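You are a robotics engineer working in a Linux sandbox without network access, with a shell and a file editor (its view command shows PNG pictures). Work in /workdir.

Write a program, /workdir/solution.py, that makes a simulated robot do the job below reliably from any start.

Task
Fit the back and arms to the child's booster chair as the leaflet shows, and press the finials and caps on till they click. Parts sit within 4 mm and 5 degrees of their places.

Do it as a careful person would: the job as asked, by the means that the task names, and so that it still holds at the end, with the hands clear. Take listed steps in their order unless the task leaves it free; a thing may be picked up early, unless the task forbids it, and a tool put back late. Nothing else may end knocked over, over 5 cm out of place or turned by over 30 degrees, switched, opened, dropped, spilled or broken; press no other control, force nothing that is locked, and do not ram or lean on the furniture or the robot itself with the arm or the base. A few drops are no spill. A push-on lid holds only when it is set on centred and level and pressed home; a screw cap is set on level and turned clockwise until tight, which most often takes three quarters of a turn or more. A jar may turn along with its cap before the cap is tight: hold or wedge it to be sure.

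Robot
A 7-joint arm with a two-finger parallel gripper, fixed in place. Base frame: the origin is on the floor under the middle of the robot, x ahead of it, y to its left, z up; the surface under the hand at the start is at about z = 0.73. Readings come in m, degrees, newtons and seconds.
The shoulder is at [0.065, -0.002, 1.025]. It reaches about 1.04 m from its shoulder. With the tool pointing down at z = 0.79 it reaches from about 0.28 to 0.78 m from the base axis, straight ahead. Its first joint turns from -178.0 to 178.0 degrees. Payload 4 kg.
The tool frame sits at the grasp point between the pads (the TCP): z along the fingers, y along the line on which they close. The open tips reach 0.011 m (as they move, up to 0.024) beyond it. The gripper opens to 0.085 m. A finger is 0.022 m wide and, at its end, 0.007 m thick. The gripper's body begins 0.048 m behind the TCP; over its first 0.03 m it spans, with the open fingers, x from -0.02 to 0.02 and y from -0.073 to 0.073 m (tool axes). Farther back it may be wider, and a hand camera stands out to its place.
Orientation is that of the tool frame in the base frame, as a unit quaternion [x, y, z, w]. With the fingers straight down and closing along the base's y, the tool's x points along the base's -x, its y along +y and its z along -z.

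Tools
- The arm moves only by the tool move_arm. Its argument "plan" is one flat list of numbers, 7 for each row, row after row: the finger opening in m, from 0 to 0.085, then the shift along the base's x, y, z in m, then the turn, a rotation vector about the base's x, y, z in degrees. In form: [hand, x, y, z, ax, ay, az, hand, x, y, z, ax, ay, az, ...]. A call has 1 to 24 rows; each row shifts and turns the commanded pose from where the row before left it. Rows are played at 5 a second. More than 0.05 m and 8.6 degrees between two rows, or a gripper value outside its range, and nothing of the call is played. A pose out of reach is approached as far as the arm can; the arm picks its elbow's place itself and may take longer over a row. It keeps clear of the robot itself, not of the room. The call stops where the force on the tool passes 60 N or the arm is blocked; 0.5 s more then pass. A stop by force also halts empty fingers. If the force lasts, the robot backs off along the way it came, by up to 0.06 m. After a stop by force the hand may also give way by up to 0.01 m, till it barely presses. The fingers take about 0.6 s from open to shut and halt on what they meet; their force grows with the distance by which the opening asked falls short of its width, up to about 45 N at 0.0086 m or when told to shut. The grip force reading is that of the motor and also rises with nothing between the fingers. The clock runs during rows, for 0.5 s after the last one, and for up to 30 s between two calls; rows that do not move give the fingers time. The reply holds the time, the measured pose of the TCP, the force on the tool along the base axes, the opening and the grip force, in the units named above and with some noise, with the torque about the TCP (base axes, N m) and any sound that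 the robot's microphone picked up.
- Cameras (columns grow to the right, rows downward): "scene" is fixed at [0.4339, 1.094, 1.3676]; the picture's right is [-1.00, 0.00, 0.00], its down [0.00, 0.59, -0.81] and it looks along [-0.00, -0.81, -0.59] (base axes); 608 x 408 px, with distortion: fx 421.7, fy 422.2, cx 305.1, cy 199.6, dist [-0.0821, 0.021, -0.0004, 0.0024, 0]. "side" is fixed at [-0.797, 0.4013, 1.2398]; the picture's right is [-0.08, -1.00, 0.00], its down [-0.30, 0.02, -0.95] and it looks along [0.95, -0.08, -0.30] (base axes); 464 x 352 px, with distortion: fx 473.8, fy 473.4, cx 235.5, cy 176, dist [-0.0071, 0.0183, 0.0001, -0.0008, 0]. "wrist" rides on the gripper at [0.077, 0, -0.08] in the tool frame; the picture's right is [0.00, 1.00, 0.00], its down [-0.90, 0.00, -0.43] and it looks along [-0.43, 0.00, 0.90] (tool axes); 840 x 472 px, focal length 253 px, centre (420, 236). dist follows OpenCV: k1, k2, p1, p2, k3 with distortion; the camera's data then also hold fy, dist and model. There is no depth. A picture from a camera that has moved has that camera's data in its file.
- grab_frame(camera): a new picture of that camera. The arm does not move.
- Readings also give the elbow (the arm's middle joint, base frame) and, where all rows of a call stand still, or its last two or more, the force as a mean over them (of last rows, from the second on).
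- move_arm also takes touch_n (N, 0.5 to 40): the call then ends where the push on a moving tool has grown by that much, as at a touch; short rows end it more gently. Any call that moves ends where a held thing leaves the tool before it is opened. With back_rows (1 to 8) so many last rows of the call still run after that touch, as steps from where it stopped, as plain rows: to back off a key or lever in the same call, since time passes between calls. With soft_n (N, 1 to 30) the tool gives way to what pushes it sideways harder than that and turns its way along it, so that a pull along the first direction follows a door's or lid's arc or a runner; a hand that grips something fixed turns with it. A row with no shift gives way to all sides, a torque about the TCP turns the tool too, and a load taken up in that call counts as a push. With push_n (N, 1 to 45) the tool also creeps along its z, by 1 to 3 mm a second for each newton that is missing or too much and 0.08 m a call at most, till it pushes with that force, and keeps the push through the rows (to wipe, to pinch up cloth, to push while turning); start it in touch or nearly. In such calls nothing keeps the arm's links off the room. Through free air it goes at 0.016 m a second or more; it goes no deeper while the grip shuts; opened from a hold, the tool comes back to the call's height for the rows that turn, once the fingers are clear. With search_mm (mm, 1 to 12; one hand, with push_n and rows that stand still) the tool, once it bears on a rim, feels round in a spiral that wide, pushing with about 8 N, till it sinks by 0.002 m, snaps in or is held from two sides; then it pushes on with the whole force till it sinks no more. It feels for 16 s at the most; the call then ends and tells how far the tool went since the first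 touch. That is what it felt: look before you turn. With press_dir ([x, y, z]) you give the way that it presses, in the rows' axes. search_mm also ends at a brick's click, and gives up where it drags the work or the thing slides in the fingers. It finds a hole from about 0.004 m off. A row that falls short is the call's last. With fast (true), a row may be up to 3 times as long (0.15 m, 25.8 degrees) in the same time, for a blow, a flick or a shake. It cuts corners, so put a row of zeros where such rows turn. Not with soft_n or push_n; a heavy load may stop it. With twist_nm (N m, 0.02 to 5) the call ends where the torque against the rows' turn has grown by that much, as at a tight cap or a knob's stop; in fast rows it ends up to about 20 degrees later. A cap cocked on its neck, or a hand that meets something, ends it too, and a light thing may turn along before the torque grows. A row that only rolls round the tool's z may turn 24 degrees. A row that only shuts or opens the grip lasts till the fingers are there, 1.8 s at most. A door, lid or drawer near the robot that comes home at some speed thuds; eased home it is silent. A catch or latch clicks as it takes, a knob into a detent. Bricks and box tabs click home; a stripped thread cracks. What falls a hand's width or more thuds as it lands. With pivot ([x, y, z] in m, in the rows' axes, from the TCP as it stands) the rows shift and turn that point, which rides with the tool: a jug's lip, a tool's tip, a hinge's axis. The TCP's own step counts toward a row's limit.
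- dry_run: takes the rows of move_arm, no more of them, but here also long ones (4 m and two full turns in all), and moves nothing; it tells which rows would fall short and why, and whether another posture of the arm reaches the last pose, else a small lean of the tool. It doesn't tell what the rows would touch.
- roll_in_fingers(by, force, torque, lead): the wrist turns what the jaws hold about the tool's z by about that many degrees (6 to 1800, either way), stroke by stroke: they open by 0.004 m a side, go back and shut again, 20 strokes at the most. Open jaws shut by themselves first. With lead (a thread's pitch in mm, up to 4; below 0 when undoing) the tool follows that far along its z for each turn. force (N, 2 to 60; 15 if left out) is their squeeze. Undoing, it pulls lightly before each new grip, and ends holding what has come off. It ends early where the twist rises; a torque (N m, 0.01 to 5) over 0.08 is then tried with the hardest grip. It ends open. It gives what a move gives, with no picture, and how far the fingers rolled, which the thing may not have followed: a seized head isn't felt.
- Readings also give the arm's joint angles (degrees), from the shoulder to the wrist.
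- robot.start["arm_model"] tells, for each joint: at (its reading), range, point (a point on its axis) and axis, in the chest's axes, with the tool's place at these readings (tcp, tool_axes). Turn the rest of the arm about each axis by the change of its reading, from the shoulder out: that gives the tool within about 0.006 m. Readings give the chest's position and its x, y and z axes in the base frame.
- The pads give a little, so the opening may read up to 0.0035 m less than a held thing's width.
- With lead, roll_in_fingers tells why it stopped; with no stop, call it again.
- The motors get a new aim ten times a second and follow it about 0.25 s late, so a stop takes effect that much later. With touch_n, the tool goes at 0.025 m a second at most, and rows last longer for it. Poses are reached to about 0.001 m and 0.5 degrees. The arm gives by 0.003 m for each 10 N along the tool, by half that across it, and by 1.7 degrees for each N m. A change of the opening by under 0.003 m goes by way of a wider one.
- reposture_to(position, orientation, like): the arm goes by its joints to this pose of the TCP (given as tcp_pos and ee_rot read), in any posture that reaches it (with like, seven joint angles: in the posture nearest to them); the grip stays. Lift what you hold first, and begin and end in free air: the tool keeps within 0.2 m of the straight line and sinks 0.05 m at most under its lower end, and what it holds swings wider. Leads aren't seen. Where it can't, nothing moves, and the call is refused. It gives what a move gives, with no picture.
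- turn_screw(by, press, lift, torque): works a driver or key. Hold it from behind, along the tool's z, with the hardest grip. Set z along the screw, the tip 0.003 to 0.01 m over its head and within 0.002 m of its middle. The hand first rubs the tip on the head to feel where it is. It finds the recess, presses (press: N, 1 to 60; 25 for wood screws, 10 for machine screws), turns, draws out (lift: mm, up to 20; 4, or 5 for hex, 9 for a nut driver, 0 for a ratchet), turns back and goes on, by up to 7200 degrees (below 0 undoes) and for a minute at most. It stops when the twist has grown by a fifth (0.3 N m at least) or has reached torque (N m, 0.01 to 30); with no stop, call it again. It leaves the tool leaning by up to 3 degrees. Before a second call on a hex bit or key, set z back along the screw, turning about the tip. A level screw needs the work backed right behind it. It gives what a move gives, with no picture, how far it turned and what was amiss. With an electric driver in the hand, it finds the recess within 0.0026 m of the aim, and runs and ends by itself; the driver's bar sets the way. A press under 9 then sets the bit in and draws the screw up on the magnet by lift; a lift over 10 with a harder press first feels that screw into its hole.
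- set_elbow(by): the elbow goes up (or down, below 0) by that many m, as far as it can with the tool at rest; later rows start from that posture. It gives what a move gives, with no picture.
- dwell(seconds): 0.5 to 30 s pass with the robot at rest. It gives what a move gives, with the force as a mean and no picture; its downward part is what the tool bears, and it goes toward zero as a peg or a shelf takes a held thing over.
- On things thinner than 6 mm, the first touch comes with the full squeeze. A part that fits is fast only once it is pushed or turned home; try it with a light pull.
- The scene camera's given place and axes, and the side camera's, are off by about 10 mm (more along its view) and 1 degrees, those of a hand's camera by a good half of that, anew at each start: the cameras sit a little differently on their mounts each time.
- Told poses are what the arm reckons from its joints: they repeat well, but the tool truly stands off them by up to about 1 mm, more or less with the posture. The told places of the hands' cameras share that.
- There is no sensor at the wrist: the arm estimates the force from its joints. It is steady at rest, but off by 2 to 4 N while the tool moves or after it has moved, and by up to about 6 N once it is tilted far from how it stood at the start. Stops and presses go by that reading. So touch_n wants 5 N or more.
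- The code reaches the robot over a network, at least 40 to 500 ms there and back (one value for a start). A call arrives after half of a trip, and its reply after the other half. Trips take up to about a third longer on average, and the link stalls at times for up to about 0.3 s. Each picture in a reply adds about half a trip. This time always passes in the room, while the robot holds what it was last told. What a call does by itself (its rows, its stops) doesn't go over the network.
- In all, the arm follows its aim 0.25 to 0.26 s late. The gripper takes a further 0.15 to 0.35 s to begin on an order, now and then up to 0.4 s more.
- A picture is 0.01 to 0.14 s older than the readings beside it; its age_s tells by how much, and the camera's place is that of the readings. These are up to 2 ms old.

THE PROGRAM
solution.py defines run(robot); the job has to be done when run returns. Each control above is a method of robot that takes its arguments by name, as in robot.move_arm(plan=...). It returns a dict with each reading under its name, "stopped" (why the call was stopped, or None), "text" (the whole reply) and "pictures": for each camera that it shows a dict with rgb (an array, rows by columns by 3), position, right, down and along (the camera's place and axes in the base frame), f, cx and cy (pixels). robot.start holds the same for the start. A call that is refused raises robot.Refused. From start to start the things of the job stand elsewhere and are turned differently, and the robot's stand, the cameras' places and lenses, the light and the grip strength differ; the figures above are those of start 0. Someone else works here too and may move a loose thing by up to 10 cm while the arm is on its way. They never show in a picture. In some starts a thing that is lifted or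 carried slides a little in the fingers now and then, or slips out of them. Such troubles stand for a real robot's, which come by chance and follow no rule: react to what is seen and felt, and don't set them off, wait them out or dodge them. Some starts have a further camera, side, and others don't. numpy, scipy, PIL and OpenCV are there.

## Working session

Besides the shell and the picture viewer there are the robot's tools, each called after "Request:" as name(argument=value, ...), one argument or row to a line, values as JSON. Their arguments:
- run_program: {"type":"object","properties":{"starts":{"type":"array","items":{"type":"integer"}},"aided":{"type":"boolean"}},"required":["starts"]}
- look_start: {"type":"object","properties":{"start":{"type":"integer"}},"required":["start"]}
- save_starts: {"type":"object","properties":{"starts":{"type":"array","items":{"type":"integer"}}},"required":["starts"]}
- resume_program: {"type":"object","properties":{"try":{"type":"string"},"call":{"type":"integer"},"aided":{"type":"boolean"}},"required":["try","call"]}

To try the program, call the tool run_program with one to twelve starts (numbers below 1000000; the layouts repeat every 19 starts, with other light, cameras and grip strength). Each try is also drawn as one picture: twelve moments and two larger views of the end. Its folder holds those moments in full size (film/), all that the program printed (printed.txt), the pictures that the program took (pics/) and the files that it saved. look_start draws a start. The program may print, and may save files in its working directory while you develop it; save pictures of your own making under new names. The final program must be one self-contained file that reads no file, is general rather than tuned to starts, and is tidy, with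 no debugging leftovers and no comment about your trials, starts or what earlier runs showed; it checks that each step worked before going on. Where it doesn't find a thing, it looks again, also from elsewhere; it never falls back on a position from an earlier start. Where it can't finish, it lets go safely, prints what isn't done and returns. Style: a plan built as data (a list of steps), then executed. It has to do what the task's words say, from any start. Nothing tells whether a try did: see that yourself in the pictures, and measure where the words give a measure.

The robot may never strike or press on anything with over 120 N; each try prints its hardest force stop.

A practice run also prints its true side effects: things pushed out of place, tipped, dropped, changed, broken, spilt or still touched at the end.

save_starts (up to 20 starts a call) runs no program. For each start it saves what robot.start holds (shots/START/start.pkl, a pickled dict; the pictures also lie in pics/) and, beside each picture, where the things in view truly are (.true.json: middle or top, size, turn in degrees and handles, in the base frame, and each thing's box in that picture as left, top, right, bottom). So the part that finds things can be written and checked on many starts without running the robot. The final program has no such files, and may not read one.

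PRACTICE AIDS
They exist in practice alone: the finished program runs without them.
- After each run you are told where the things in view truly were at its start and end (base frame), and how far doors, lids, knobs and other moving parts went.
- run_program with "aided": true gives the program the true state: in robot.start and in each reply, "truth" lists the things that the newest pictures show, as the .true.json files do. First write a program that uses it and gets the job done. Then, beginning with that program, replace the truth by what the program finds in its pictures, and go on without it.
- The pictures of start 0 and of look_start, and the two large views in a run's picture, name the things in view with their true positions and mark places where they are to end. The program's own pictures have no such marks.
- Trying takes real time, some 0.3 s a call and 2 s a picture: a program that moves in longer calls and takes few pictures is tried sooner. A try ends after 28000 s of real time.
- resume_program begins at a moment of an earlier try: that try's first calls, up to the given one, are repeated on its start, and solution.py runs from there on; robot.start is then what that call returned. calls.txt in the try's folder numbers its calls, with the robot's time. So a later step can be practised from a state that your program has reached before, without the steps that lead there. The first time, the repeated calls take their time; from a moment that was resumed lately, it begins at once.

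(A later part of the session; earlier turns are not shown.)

```bash
cd /workdir && cat src/c_parts.py src/d_view.py
```

```text
# --------------------------------------------------------------------------- the kit

TABLE, RACK_TOP, SEAT_TOP = 0.73, 0.755, 0.776
POST_FOOT = [(-20, 4.5), (-18, 6), (0, 6), (0.01, 9.6), (4, 10.4), (9, 10.9), (14, 8.2), (22, 10.8), (31, 11.4),
             (38, 11.3), (52, 9.7), (63, 8.3), (68, 10.5), (74.99, 11.9)]
LEANS, ACROSS = (0, 10, -10, 20, -20, 30), (90, -90, 70, -70)


def lying(height, tilt=0.0):
    """A turned part on its side, its lower end toward x; height (mm) is that of its origin."""
    return Pose([0, 0, height * MM], turn([0, -90 - tilt, 0]))


def peg(name, profile, grip, waist, pose):
    shape = Lathe(PALE, profile)
    signs = [(pose([0, 0, z]), pose([0, side * (shape.radius(z) + 0.009), z]), 3 * PALE)
             for z in np.linspace(0, shape.z[-1] - 0.008, 12) for side in (-1, 1)]
    return Kind(name, [shape], rests=[Rest(signs, 360, pose)], stages=(40, 23.5),
                grips=[Grip(*grip, LEANS + (-30, -45, -60)), Grip(*waist, ACROSS, rough=True)])


def knob(name, shape, grip, tint):
    signs = sign(tint, grip[0], grip[0], grip[1], 7, 10, count=8)
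    return Kind(name, [shape], rests=[Rest(signs, 0)], grips=[Grip(*grip, LEANS)], stages=(28, 16), shade=0.5)


BACK_POST = peg("back post", POST_FOOT + [(75, 7.6), (151, 7.6), (151.01, 5), (192.5, 5), (197, 2.6)],
                (15, 145, 10), (15, 95, 8), lying(11.1, -0.6))
ARM_POST = peg("arm post", POST_FOOT + [(75, 5), (95.6, 5), (99.6, 2.7)], (10, 87, 8), (22.6, 35, 8), lying(11.1, -0.6))
SPINDLE = peg("spindle", [(-20, 3), (-18, 4), (0, 4.1), (18, 5.9), (30, 6.8), (55, 7.1), (70, 6.8), (110, 5.3), (145, 4.1),
                          (152, 4), (162.7, 1.8)], (9.2, 136, 10), (14, 58, 8), lying(8, 1))
FINIAL = knob("finial", Lathe(RED, [(0, 7.6), (2, 9.6), (5, 10.6), (10, 11.1), (14, 10.7), (17, 9.6), (19.5, 7.3), (21, 3.5)]),
              (22, 10, 7), 2.5 * RED)
CAP = knob("cap", Lathe(DARK, [(0, 10.4), (12, 10.5), (15, 9), (16.5, 4)]), (21, 9, 6), 1.8 * DARK)
BOARD = Slab(LIGHT, 195, 29.3, 0, 11.7, 9.4)
ARMREST = Kind("armrest", [BOARD], [Hole(81.7, 0, 12, 15.2), Hole(-68.1, 0, 12, 10.2)],
               [Rest(sign(3 * LIGHT, 195, 29, 12, 6, 6, count=40), 180)],
               [Grip(30, 6, 4, LEANS, (5, 20, -12, -30, -50), (0, 180)),
                Grip(30, 6, 4, LEANS + (40,), (50, 75, -75), (0, 180), rough=True)],
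               hooks(BOARD, 10, (90, 270)), (0,), (138, 126, 85, 29), 0.5)
RAIL = Kind("crest rail", [Slab(RED, 248.5, 19, 1.2, 33.5, 5.7, solid=True)], [Hole(x, 0, 34, 9.7) for x in (-108, 108)],
            [Rest(sign(2.5 * RED, 249, 19, 24, 8, 16, count=40), 180)],
            [Grip(20, 22, 10, LEANS, (0, 25, -25, -50), rolls=(0, 14, -14)), Grip(20, 22, 10, LEANS, (-70, -100), rough=True)],
            spins=(0, 180), stages=(62, 50, 16), shade=0.5)
PLANK, CUSHION = Slab(LIGHT, 258.4, 228.3, -46, -1, 16), Slab(PALE, 174.3, 168.3, 0, 10, 5, (0, -18.1), solid=True)
SEAT = Kind("seat", [PLANK, CUSHION],
            [Hole(36 * i, 92, 0, 15 if abs(i) == 3 else 12) for i in range(-3, 4)] + [Hole(x, -58, 0, 15) for x in (-108, 108)],
            [Rest(sign(2.5 * PALE, 172, 171, 8, 12, 12), 90)],
            hooks=hooks(CUSHION, 8.5, range(0, 360, 90)) + hooks(PLANK, 32, range(0, 360, 90)))
RACK = Kind("rack", [Slab(None, 237, 84, -25, 0, 2)])

# The parts in the leaflet's order, each with its place in the seat's axes.
CHAIR = [(kind, Pose.flat(np.array([x, y, z]) * MM, yaw)) for kind, row, y, z, yaw in [
    (BACK_POST, (-108, 108), 92, 0, 0), (ARM_POST, (-108, 108), -58, 0, 0), (ARMREST, (-108, 108), 10.2, 75, 90),
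    (SPINDLE, (0, -36, 36, -72, 72), 92, 0, 0), (RAIL, (0,), 92, 151, 0),
    (FINIAL, (-108, 108), 92, 185, 0), (CAP, (-108, 108), -58, 87, 0)] for x in row]
PEGS, KNOBS = (BACK_POST, ARM_POST, SPINDLE), (FINIAL, CAP)
RACK_HOLES = [(kind, Pose([x * MM, y * MM, 0])) for kind, x, y in [
    (BACK_POST, 100, 24), (BACK_POST, 100, -24), (ARM_POST, -100, 24), (ARM_POST, -100, -24),
    (SPINDLE, 50, 24), (SPINDLE, 0, 24), (SPINDLE, -50, -24), (SPINDLE, 0, -24), (SPINDLE, 50, -24)]]


def rack_signs(filled):
    """Pale pegs at the holes that are filled, dark mouths at the others, on a greenish board."""
    signs = sign(-8 * RED, 237, 84, 0, 8, 12, count=12)
    for (_, place), full in zip(RACK_HOLES, filled):
        if full:
            signs += [s for z in (24, 56) for s in sign(3 * PALE, 10, 10, z, 5, 17, place.p[:2] / MM, 3)]
        else:
            signs += sign(2 * DARK, 10, 10, 0, 5, 9, place.p[:2] / MM, 4)
    return signs


# --------------------------------------------------------------------------- pictures

class View:
    """A picture with its colours relative to the table's wood, and the camera that took it."""

    def __init__(self, picture, mount=np.zeros(6), tool=None, gap=0.0):
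        axes = np.column_stack([picture["right"], picture["down"], picture["along"]])
        self.told = Pose(picture["position"], Rotation.from_matrix(axes).as_matrix())
        self.pose = self.told.nudged(mount)
        self.focal = np.array([picture["f"], picture.get("fy", picture["f"])], float)
        self.middle = np.array([picture["cx"], picture["cy"]], float) - 0.5
        self.dist = np.array(picture["dist"], float) if "dist" in picture else None
        self.tool = tool
        rgb = cv2.GaussianBlur(np.asarray(picture["rgb"], np.float32), (0, 0), 0.8)
        self.colour = rgb / self.wood(rgb[::4, ::4].reshape(-1, 3))
        self.slopes = [cv2.Sobel(self.colour, cv2.CV_32F, *d, ksize=1) / 2 for d in ((1, 0), (0, 1))]
        self.free = np.ones(rgb.shape[:2], np.float32)
        if tool is not None:
            balls = tool.carry(hand_balls(gap)) + [0, 0, 0, 0.001 if mount.any() else 0.005]
            balls = balls[np.linalg.norm(balls[:, :3] - self.pose.p, axis=1) > balls[:, 3] + 0.02]
            grid = np.stack(np.meshgrid(*[np.arange(1.5, n, 4) for n in rgb.shape[1::-1]]), -1)
            covered = behind(balls, self.pose.p, self.pose.p + self.rays(grid))
            self.free = cv2.resize(1 - covered.astype(np.float32), rgb.shape[1::-1])

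    @staticmethod
    def wood(colours):
        r, g, b = (colours + 4).T
        orange = (r > 50) & (r > 1.4 * b) & (r > 1.1 * g) & (r < 1.8 * g) & (g > 1.1 * b)
        return np.median(colours[orange] if orange.sum() > 50 else colours, axis=0).astype(np.float32) + 1

    def pixels(self, points):
        c = self.pose.local(points)
        xy = c[..., :2] / np.maximum(c[..., 2:], 1e-3)
        if self.dist is not None:
            k1, k2, p1, p2, k3 = self.dist
            x, y = xy[..., 0], xy[..., 1]
            r2 = np.minimum(x * x + y * y, 1.5)
            xy = xy * (1 + r2 * (k1 + r2 * (k2 + r2 * k3)))[..., None] + np.stack(
                [2 * p1 * x * y + p2 * (r2 + 2 * x * x), p1 * (r2 + 2 * y * y) + 2 * p2 * x * y], -1)
        return xy * self.focal + self.middle

    def rays(self, pixels):
        xy = (np.asarray(pixels, float) - self.middle) / self.focal
        return np.concatenate([xy, np.ones(xy.shape[:-1] + (1,))], -1) @ self.pose.R.T

    @staticmethod
    def sample(image, pixels, outside=cv2.BORDER_CONSTANT):
        flat = np.clip(pixels, -1e4, 1e4).reshape(-1, 2).astype(np.float32)
        grid = np.concatenate([flat, np.zeros((512 - len(flat) % 512, 2), np.float32)]).reshape(-1, 512, 2)
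        values = cv2.remap(image, grid, None, cv2.INTER_LINEAR, borderMode=outside)
        return values.reshape((-1,) + image.shape[2:])[:len(flat)].reshape(pixels.shape[:-1] + image.shape[2:])

    def shows(self, pixels):
        return self.sample(self.free, pixels) > 0.99

    def colours(self, points):
        """The colours at these places, and whether each is in sight."""
        pixels = self.pixels(points)
        return self.sample(self.colour, pixels), self.shows(pixels)

    def match(self, kind, pose, reach, hidden, floor, shade):
        """Looks across the outline of a part for edges of its tint; by shade, any edge along it counts too.

        Gives for each outline point in sight its place, the pixels that it moves for a step along
        each base axis, the pixels to the edge found, and how clear that edge is (0 to 1)."""
        points, normals, tints = kind.edges(pose.local(self.pose.p))
        points, normals = pose(points), normals @ pose.R.T
        pixels = self.pixels(points)
        keep = np.zeros(len(points), bool)
        keep[np.unique(np.round(pixels / 2), axis=0, return_index=True)[1]] = True
        keep &= self.shows(pixels) & (points[:, 2] > floor)
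        if hidden is not None and len(hidden):
            keep &= ~behind(hidden, self.pose.p, points)
        points, normals, tints, pixels = points[keep], normals[keep], tints[keep], pixels[keep]
        across = (normals @ self.pose.R)[:, :2]
        scale = self.focal[0] / self.pose.local(points)[:, 2] / np.maximum(np.linalg.norm(across, axis=1), 0.2)
        across, span, steps = unit(across), np.clip(reach * scale, 2.0, 20.0), np.linspace(-1, 1, 33)
        places = pixels[:, None] + across[:, None] * np.outer(span, steps)[..., None]
        (right, down), (x, y) = (self.sample(slope, places) for slope in self.slopes), across.T[..., None, None]
        over, along = right * x + down * y, right * y - down * x
        fall = np.maximum(-dot(over, tints[:, None]), 0) + shade * np.maximum(abs(over @ LIGHT) - abs(along @ LIGHT), 0)
        fall *= self.shows(places) / (self.sample(self.colour, places).mean((1, 2))[:, None] + 0.15)
        peak = (fall[:, 1:-1] >= fall[:, :-2]) & (fall[:, 1:-1] > fall[:, 2:])
        best = (np.minimum(fall[:, 1:-1], 0.25) * peak * (1 - 0.6 * steps[1:-1] ** 2)).argmax(1)
        a, b, c = (fall[np.arange(len(fall)), best + i] for i in range(3))
        offset = (steps[best + 1] + np.clip((c - a) / np.maximum(4 * b - 2 * a - 2 * c, 1e-6), -0.5, 0.5) / 16) * span
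        clear = np.clip((b - 0.02) / 0.05, 0, 1) * peak[np.arange(len(fall)), best]
        return points, normals * scale[:, None], offset, clear, span


class Fit:
    """The pose at which a part's outline lies on the edges in some views.

    doubt is how far the guess may be off along and about the axes of frame (m, degrees), by default
    the part's own; with mount, the camera's place on the hand is put right as well."""

    def __init__(self, kind, guess, views, doubt, reach=0.006, hidden=None, floor=0.0, mount=None, frame=None, shade=0.0):
        self.pose, self.frame, self.mount = guess, frame or guess, mount
        place = self.frame.inverse() * guess
        doubt = np.r_[doubt, np.zeros(6) if mount is None else [0.006] * 3 + [0.7] * 3]
        moved = np.r_[np.zeros(6), np.zeros(6) if mount is None else mount]
        for reach in (*np.geomspace(reach, 0.0012, 5), 0.0012):
            found = [self.rows(kind, view, reach, hidden, floor, shade) for view in views]
            rows, offset, clear, span = (np.concatenate(column) for column in zip(*found))
            upright = np.minimum(abs(rows[:, :3] @ self.frame.R[2]) * MM, 1.0) ** 2
            rows, prior = rows * doubt, moved / np.where(doubt > 0, doubt, 1)
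            step, left = np.zeros(12), offset
            for width in (1.0, 0.5, 0.3, 0.25):
                weight = clear / (1 + (left / (width * span)) ** 2) ** 2
                info = rows.T @ (rows * weight[:, None]) + np.eye(12)
                step = np.linalg.solve(info, rows.T @ (weight * offset) - prior)
                left = offset - rows @ step
            moved = moved + step * doubt
            self.frame = self.frame.nudged(step[:6] * doubt[:6])
            self.pose = self.frame * place
            if mount is not None:
                self.mount = moved[6:]
                for view in views:
                    view.pose = view.told.nudged(self.mount)
        self.count, found = len(left), clear * (abs(left) < np.maximum(0.5 * span, 1.0))
        self.support = found.sum() / max(self.count, 20)
        self.ends = found @ upright / (upright.sum() + 2)
        self.spread = np.sqrt(np.diag(np.linalg.inv(info)))[:6] * doubt[:6]

    def rows(self, kind, view, *how):
        points, push, *rest = view.match(kind, self.pose, *how)
        rows = [np.hstack([push @ frame.R, np.radians(np.cross(points - frame.p, push)) @ frame.R]) * sign
                for frame, sign in ((self.frame, 1), (view.pose, -1))]
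        return np.hstack(rows), *rest


class Chart:
    """What some views show on level planes, on a square grid."""

    def __init__(self, views, middle, half, cell):
        self.views, self.cell, self.corner, self.layers = views, cell, np.asarray(middle[:2], float) - half, {}
        steps = np.arange(int(2 * half / cell) + 1) * cell
        self.xy = np.stack(np.meshgrid(steps, steps), -1) + self.corner

    def points(self, z):
        return np.dstack([self.xy, np.full(self.xy.shape[:2], z)])

    def read(self, grid, points):
        return View.sample(grid, (points[..., :2] - self.corner) / self.cell, cv2.BORDER_REPLICATE)

    def stack(self, z):
        """The log colours in each view, NaN where it shows nothing."""
        seen = [view.colours(self.points(z)) for view in self.views]
        return np.array([np.where(shown[..., None], np.log((c + 0.15) / 1.15), np.nan) for c, shown in seen], np.float32)

    def layer(self, z):
        """The median over the views; the table's colour where none shows anything."""
        key = round(z / 0.004)
        if key not in self.layers:
            stack = np.sort(self.stack(z), axis=0)
            count = np.isfinite(stack).sum(0, keepdims=True)
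            middle = sum(np.take_along_axis(stack, np.maximum(i, 0), 0)[0] for i in ((count - 1) // 2, count // 2)) / 2
            self.layers[key] = np.nan_to_num(middle)
        return self.layers[key]

    def search(self, signs, period, z, allowed=True, most=4):
        """The level poses at height z where the signs show best, as (score up to 1, pose)."""
        pad = int(max(norm(outer[:2]) for _, outer, _ in signs) / self.cell) + 2
        size, planes = len(self.xy), {}

        def shifted(point, tint, R):
            key = (round(point[2] / 0.004), *tint)
            if key not in planes:
                planes[key] = np.pad(self.layer(z + point[2]) @ tint.astype(np.float32), pad, "edge")
            x, y = pad + np.round((R @ point)[:2] / self.cell).astype(int)
            return planes[key][y:y + size, x:x + size]

        best, yaws = np.zeros((size, size), np.float32), np.zeros((size, size))
        for yaw in np.arange(0, max(period, 1), 4.0):
            R = turn([0, 0, yaw])
            score = sum(np.clip(shifted(a, tint, R) - shifted(b, tint, R), -0.5, 1) for a, b, tint in signs) / len(signs)
            yaws[score > best] = yaw
            best = np.maximum(best, score)
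        best, found = best * allowed, []
        while len(found) < most and best.max() > 0.3:
            at = np.unravel_index(cv2.GaussianBlur(best, (3, 3), 0).argmax(), best.shape)
            found.append((float(best[at]), Pose.flat(at_height(self.xy[at], z), yaws[at])))
            best[np.linalg.norm(self.xy - self.xy[at], axis=-1) < 0.02] = 0
        return found
```

```bash
cd /workdir && cat src/e_arm.py src/f_world.py
```

```text
# --------------------------------------------------------------------------- the arm

class Kinematics:
    """The arm as shoulder, elbow and wrist, with the elbow straight up."""

    def __init__(self, start):
        model = start["arm_model"]
        points = np.array(model["point"]) + start["chest position"]
        self.shoulder = at_height(points[0], points[1][2])
        self.upper = norm(points[3] - points[1])
        self.fore = norm(points[5] - points[3])
        self.tool = norm(np.array(model["tcp"]) + start["chest position"] - points[5])

    def outward(self, p):
        return bearing(p - self.shoulder)

    def polar(self, pose):
        """A tool pose as bearing and radius from the shoulder, height, yaw from that bearing, pitch and roll."""
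        yaw, roll, pitch = Rotation.from_matrix(pose.R @ DOWN).as_euler("ZXY", degrees=True)
        out = self.outward(pose.p)
        return np.array([out, apart(pose.p, self.shoulder), pose.p[2], wrap(yaw - out), -pitch, -roll])

    def pose(self, polar):
        out, radius, z, yaw, pitch, roll = np.array(polar, float).T
        place = at_height(self.shoulder, 0) + radius[..., None] * heading(out)
        return Pose(place, hand(out + yaw, pitch, roll)).raised(z)

    def wrist(self, pose):
        return pose.p - self.tool * pose.R[..., 2] - self.shoulder

    def joints(self, pose):
        z, w, a, b = pose.R[..., 2], self.wrist(pose), self.upper, self.fore
        bend = np.arccos(np.clip((dot(w, w) - a * a - b * b) / (2 * a * b), -1, 1))
        lift = np.arctan2(norm(w[..., :2]), w[..., 2]) - np.arctan2(b * np.sin(bend), a + b * np.cos(bend))
        out, left, slope = heading(bearing(w)), heading(bearing(w) + 90), (lift + bend)[..., None]
        along, under = np.sin(slope) * out + np.cos(slope) * UP, np.cos(slope) * out - np.sin(slope) * UP
        swivel = np.arctan2(-dot(z, left), dot(z, under))
        hinge = np.cos(swivel)[..., None] * left + np.sin(swivel)[..., None] * under
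        spin = np.arctan2(dot(pose.R[..., 0], hinge), -dot(pose.R[..., 1], hinge))
        tilt = np.arccos(np.clip(dot(z, along), -1, 1))
        return np.array([bearing(w), *np.degrees([lift, 0 * lift, bend, swivel, tilt, spin])])

    def slack(self, pose):
        """How far the pose is from the nearest limit: 1 or more is easy, under 0 is not to be tried."""
        q, spare = self.joints(pose), self.upper + self.fore - 0.008 - norm(self.wrist(pose))
        return np.min([spare / 0.03, (138 - q[3]) / 10, (q[5] - 12) / 12, (112 - q[5]) / 8,
                       (100 - abs(q[4])) / 30, (174 - abs(q[6])) / 15], axis=0)


class Arm:
    """Straight moves of the tool, with the commanded pose (aim) kept in step with the robot's."""

    def __init__(self, robot):
        self.robot, self.kin, self.reply = robot, Kinematics(robot.start), robot.start
        self.aim, self.opening, self.clicks, self.laden = self.pose, min(self.gap, 0.085), 0, False

    @property
    def pose(self):
        return Pose(self.reply["tcp_pos"], Rotation.from_quat(self.reply["ee_rot"]).as_matrix())

    @property
    def force(self):
        return np.array(self.reply.get("mean force", self.reply["force"]), float)

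    @property
    def gap(self):
        return self.reply["finger_gap"]

    def play(self, rows, **options):
        """Plays rows of (shift, turn); gives why it stopped early, or None."""
        for i in range(0, len(rows), 24):
            plan = [float(v) for row in rows[i:i + 24] for v in (self.opening, *row)]
            self.reply = self.robot.move_arm(plan=plan, **options)
            self.clicks += "click" in self.reply["text"]
            stop = self.reply["stopped"] or next((key for key in self.reply if key.startswith("out of reach")), None)
            if stop:
                self.aim = self.pose
            if self.laden and self.gap < 0.003:
                raise Slipped("the part slipped out of the fingers")
            if stop:
                return stop
        return None

    def rows_through(self, poses, step, swing):
        rows = []
        for pose in poses:
            shift, rotation = pose.p - self.aim.p, turn_between(self.aim.R, pose.R)
            count = int(max(1, np.ceil(norm(shift) / step), np.ceil(norm(rotation) / swing)))
            rows += [np.r_[shift, rotation] / count] * count
            self.aim = pose
        return rows

    def move(self, *poses, step=0.049):
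        stop = self.play(self.rows_through(poses, step, 8.5))
        if stop:
            raise Trouble(f"a move ended early ({stop})")

    def feel(self, *poses, newtons=8.0, step=0.004):
        """Moves slowly through the poses; True if it touched something on the way."""
        return self.play(self.rows_through(poses, step, 2.0), touch_n=newtons) is not None

    def grip(self, opening):
        self.opening, self.laden = float(opening), False
        self.play([np.zeros(6)])

    def picture(self, camera="wrist"):
        return self.robot.grab_frame(camera=camera)["pictures"][camera]

    def raise_elbow(self):
        """Brings the elbow back up if it has wandered to one side."""
        left = heading(bearing(self.kin.wrist(self.pose)) + 90)
        if abs((self.reply["elbow"] - self.kin.shoulder) @ left) > 0.08:
            self.reply = self.robot.set_elbow(by=0.15)
            self.aim = self.pose

    def face(self, outward):
        """Draws the hand in, swings it to that side and only there unwinds the joints."""
        now = self.kin.polar(self.aim)
        self.move(self.kin.pose([now[0], 0.33, 1.07, *now[3:]]))
        self.raise_elbow()
        self.move(*self.kin.pose([[now[0] + a, 0.33, 1.07, *now[3:]] for a in np.linspace(0, wrap(outward - now[0]), 6)]))
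        pose = self.kin.pose([outward, 0.33, 1.07, 0, 0, 0])
        self.reply = self.robot.reposture_to(position=pose.p.tolist(), like=self.kin.joints(pose).tolist(),
                                             orientation=Rotation.from_matrix(pose.R).as_quat().tolist())
        self.aim = self.pose if self.reply["stopped"] else pose


# --------------------------------------------------------------------------- what is where

SLIDE = np.array([0.006, 0.006, 0, 0, 0, 3.0])


class Thing:
    """A part; one that sits in or on a host moves with it."""

    def __init__(self, kind, pose, host=None):
        self.kind, self.fitted = kind, False
        self.put(pose, host)

    def put(self, pose, host=None):
        self.host, self.place = host, host.pose.inverse() * pose if host else pose

    @property
    def pose(self):
        return self.host.pose * self.place if self.host else self.place

    @property
    def balls(self):
        return self.pose.carry(self.kind.balls)

    def bounds(self, margin=0.0):
        balls = self.balls
        return (balls[:, :3] - balls[:, 3:]).min(0) - margin, (balls[:, :3] + balls[:, 3:]).max(0) + margin

    def distance(self, points):
        return self.kind.distance(self.pose.local(points))


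def disc(radius):
    return cv2.getStructuringElement(cv2.MORPH_ELLIPSE, (2 * radius + 1,) * 2)


class Ground:
    """The table: its edges, the low clutter on it, and what stands in the way beyond the work."""

    def __init__(self, views, things, shoulder):
        seat = things[0].pose.p
        self.chart = chart = Chart(views, seat, 0.7, 0.004)
        stack, middle = chart.stack(TABLE), chart.layer(TABLE + 0.01)
        known = np.min([t.distance(chart.points(TABLE + 0.005)) for t in things], axis=0)
        pale = np.where(stack.mean(-1) > -0.9, stack @ PALE, np.inf).min(0)
        seen, wood = np.isfinite(pale), np.clip((0.3 - pale) / 0.2, 0, 1)
        wood[known < 0.02] = 1
        offset = chart.xy - seat[:2]

        def border(angle, cells):
            """The sharpest end of the wood across this direction, as (sharpness, angle, distance)."""
            bins = np.clip(offset[cells] @ heading(angle)[:2] / chart.cell + 0.5, 0, 170).astype(int)
            share = np.bincount(bins, wood[cells], 171) / (np.bincount(bins, minlength=171) + 5)
            rest = np.bincount(bins, 1 - wood[cells], 171) / (np.bincount(bins, minlength=171) + 5)
            step = np.convolve(share, np.ones(6) / 6)[:164] * np.convolve(rest, np.ones(6) / 6)[6:170]
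            at = 25 + step[25:].argmax()
            return step[at], angle, (at + 0.5) * chart.cell

        near = seen & (np.linalg.norm(offset, axis=-1) < 0.5)
        _, facing, depth = max(border(bearing(shoulder - seat) + a, near) for a in np.arange(-50, 50, 1.0))
        inland, walled = depth - offset @ heading(facing)[:2], np.full(wood.shape, 1.0)
        for side in (-90, 90):
            sharpness, angle, length = border(facing + side, seen & (inland > 0.01) & (inland < 0.4))
            if sharpness > 0.45:
                walled = np.minimum(walled, length - offset @ heading(angle)[:2])
        on_table = (inland > 0.01) & (walled > 0.01) & (known > 0.03)
        foreign = self.patches(on_table & (middle @ PALE > 0.28) & (wood < 0.9) & (inland > 0.1), 4, 0.008)
        out = chart.xy - shoulder[:2]
        radius, sector = np.linalg.norm(out, axis=-1), np.degrees(np.arctan2(out[..., 1], out[..., 0]) + np.pi).astype(int)
        begins = np.full(361, np.inf)
        np.minimum.at(begins, sector[foreign], radius[foreign])
        dark = middle.mean(-1) - cv2.medianBlur(np.uint8(np.clip(100 * middle.mean(-1) + 128, 0, 255)), 75) / 100 + 1.28 < -0.3
        self.clutter = self.signed(self.patches(on_table & dark & (abs(middle @ RED - 0.17) < 0.12) & ~foreign, 1, 0.012))
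        self.wall = np.minimum(walled, self.signed(radius >= begins[sector])).astype(np.float32)
        self.edge = np.minimum(inland, self.wall).astype(np.float32)

    def patches(self, cells, grain, area):
        """The hulls of the large patches that these cells form, specks under the grain left out."""
        cells = cv2.morphologyEx(cells.astype(np.uint8), cv2.MORPH_OPEN, disc(grain))
        cells, hulls = cv2.morphologyEx(cells, cv2.MORPH_CLOSE, disc(5)), np.zeros_like(cells)
        for contour in cv2.findContours(cells, cv2.RETR_EXTERNAL, cv2.CHAIN_APPROX_SIMPLE)[0]:
            if cv2.contourArea(contour) * self.chart.cell ** 2 > area:
                cv2.fillConvexPoly(hulls, cv2.convexHull(contour), 1)
        return hulls > 0

    def signed(self, cells):
        """Distance to these cells, below zero within them."""
        outside, inside = (cv2.distanceTransform(m.astype(np.uint8), cv2.DIST_L2, 5) for m in (~cells, cells))
        return (np.minimum(outside, 250) - inside - np.sign(outside - inside) / 2) * np.float32(self.chart.cell)

    def distance(self, points):
        wall, clutter = (self.chart.read(grid, points) for grid in (self.wall, self.clutter))
        height = points[..., 2] - TABLE
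        return np.min([wall + 0.012, height, np.maximum(clutter, height - 0.025)], axis=0)

    def inland(self, points):
        """How far these places are from the table's edge and from clutter."""
        return np.minimum(self.chart.read(self.edge, points), self.chart.read(self.clutter, points))


class World:
    def __init__(self):
        self.things, self.mount = [], np.zeros(6)
        self.seat = self.rack = self.ground = None

    def all(self, kind):
        return [t for t in self.things if t.kind is kind]

    def guests(self, host):
        return [t for t in self.things if t.host is host]

    def spare(self, kind=None):
        """The parts that are still to be fitted."""
        return [t for t in self.things if t.kind.grips and not t.fitted and kind in (None, t.kind)]

    def standing_at(self, pose):
        return next((t for t in self.things if t.kind.grips and norm(t.pose.p - pose.p) < 0.008), None)

    @contextmanager
    def imagining(self, things):
        self.things += things
        try:
            yield
        finally:
            self.things = [t for t in self.things if t not in things]

    def gaps(self, balls, gaps, ignoring):
        points = balls[..., :3]
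        for thing in self.things:
            if thing not in ignoring:
                low, high = thing.bounds(0.09)
                near = ((points > low) & (points < high)).all(-1)
                gaps[near] = np.minimum(gaps[near], thing.distance(points[near]))
        return np.minimum((gaps - balls[..., 3]).min(-1), 0.04)

    def clearance(self, balls, ignoring=()):
        """The least gap between the balls (last axis but one) and anything else."""
        return self.gaps(balls, self.ground.distance(balls[..., :3]), ignoring)

    def room(self, balls, ignoring=()):
        """The same for balls that lie on the table, with its edge counted in."""
        return self.gaps(balls, self.ground.inland(balls[..., :3]), ignoring)

    def floor(self, points):
        """The height of the table, the rack or the seat under these places."""
        heights = np.full(points.shape[:-1], TABLE)
        for thing, slab in ((self.rack, RACK.solids[0]), (self.seat, PLANK), (self.seat, CUSHION)):
            over = (abs(thing.pose.local(points) - slab.middle)[..., :2] < slab.half[:2] + 0.002).all(-1)
            heights[over] = thing.pose.p[2] + slab.middle[2] + slab.half[2] + 0.001
        return heights

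    def hiders(self, *ignoring):
        return np.vstack([t.balls for t in self.things if t not in ignoring] + [np.zeros((0, 4))])

    def fit(self, thing, views, doubt=SLIDE, reach=0.006, guess=None, shade=0.0):
        guess = guess or thing.pose
        sunk = thing.kind in PEGS and thing.host is not None
        return Fit(thing.kind, guess, views, doubt * np.r_[np.ones(5), not thing.kind.round], reach,
                   self.hiders(thing, thing.host), guess.p[2] + 0.002 if sunk else 0.0, shade=shade)

    def find_seat(self, chart):
        fits = []
        for _, cushion in chart.search(*SEAT.rests[0][:2], SEAT_TOP, most=2):
            for quarter in range(4):
                guess = cushion.nudged([0, 0, 0, 0, 0, 90 * quarter]).nudged([0, 0.018, 0, 0, 0, 0])
                fits.append(Fit(SEAT, guess, chart.views, 2 * SLIDE, 0.012, mount=None if self.mount.any() else self.mount))
                for view in chart.views:
                    view.pose = view.told.nudged(self.mount)
        best = max(fits, key=lambda fit: fit.support, default=None)
        if best is None or best.support < 0.5:
            return False
        if self.seat is None:
            self.seat = Thing(SEAT, best.pose)
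            self.things.append(self.seat)
        self.seat.put(best.pose)
        return True

    def calibrate(self, views):
        """Puts the wrist camera's place right, so that all views agree on the seat."""
        for reach in (0.015, 0.005):
            fit = Fit(SEAT, self.seat.pose, views, 2 * SLIDE, reach, mount=self.mount)
            self.mount = fit.mount
            self.seat.put(fit.pose)
        return fit.support > 0.6

    def find_rack(self, chart):
        """Finds the rack by the pegs that still stand in it."""
        if self.rack is None:
            self.rack = Thing(RACK, Pose())
            self.things += [self.rack] + [Thing(kind, place, self.rack) for kind, place in RACK_HOLES]
        before = self.rack.pose
        signs = rack_signs([self.standing_at(before * place) for _, place in RACK_HOLES])
        for _, guess in chart.search(signs, 360, RACK_TOP, self.seat.distance(chart.points(RACK_TOP)) > 0.03, 3):
            self.rack.put(guess)
            if self.fit_rack(chart.views, 0.008) > 0.4 and self.fit_rack(chart.views, 0.004) > 0.5:
                return True
        self.rack.put(before)
        return False

    def fit_rack(self, views, reach):
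        pegs = self.guests(self.rack)
        fits = [self.fit(peg, views, reach=reach) for peg in pegs]
        weights = np.array([fit.support for fit in fits]) ** 2 + 1e-6
        known, seen = (np.array([complex(*item.pose.p[:2]) for item in items]) for items in (pegs, fits))
        a, b = np.average(known, weights=weights), np.average(seen, weights=weights)
        angle = np.angle(np.sum(weights * (seen - b) * np.conj(known - a)) + 1e-4, deg=True)
        pose = self.rack.pose.turned(turn([0, 0, angle]), np.array([a.real, a.imag, 0]))
        self.rack.put(pose.shifted([(b - a).real, (b - a).imag, 0]))
        return np.mean([fit.support for fit in fits])

    def find_loose(self, kind, chart, z=TABLE):
        """The best place for one more part of this kind, lying as it should; None if there is none."""
        places, fits = chart.points(z + 0.012), []
        allowed = np.min([t.distance(places) for t in self.things], axis=0) > 0.008
        allowed &= self.ground.chart.read(self.ground.edge, places) > -0.004
        rest = kind.rests[0]
        for score, guess in chart.search(rest.signs, rest.period, z, allowed, 6):
            for yaw in (0, 180)[:2 if kind is ARMREST else 1]:
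                thing = Thing(kind, guess.nudged([0, 0, 0, 0, 0, yaw]))
                fit = self.fit(thing, chart.views, reach=0.003, guess=self.fit(thing, chart.views, reach=0.009).pose)
                if fit.support > 0.65 and score > 0.45:
                    fits.append((fit.support + score / 2, fit.pose))
        return max(fits, key=lambda f: f[0])[1] if fits else None

    def missing(self):
        kinds = [kind for kind, _ in CHAIR]
        return [kind for kind in (RAIL, ARMREST, FINIAL, CAP, *PEGS) for _ in range(kinds.count(kind) - len(self.all(kind)))]

    def take_stock(self, views):
        """Checks all that may have moved against these views, and looks for the parts that are missing."""
        chart = Chart(views, self.seat.pose.p, 0.52, 0.004)
        fit = self.fit(self.seat, views, 2 * SLIDE, 0.008)
        if fit.support > 0.6:
            self.seat.put(fit.pose)
        elif not self.find_seat(chart):
            raise Trouble("the seat was not found")
        if self.guests(self.rack) and self.fit_rack(views, 0.004) < 0.5:
            self.find_rack(chart)
        for thing in self.spare():
            if thing.host is None:
                fit = self.fit(thing, views, reach=0.004)
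                if fit.support > 0.6:
                    thing.put(fit.pose)
                elif fit.count > 30:
                    self.things.remove(thing)
        for kind in self.missing():
            pose = kind not in PEGS and self.find_loose(kind, chart)
            if pose:
                self.things.append(Thing(kind, pose))
```

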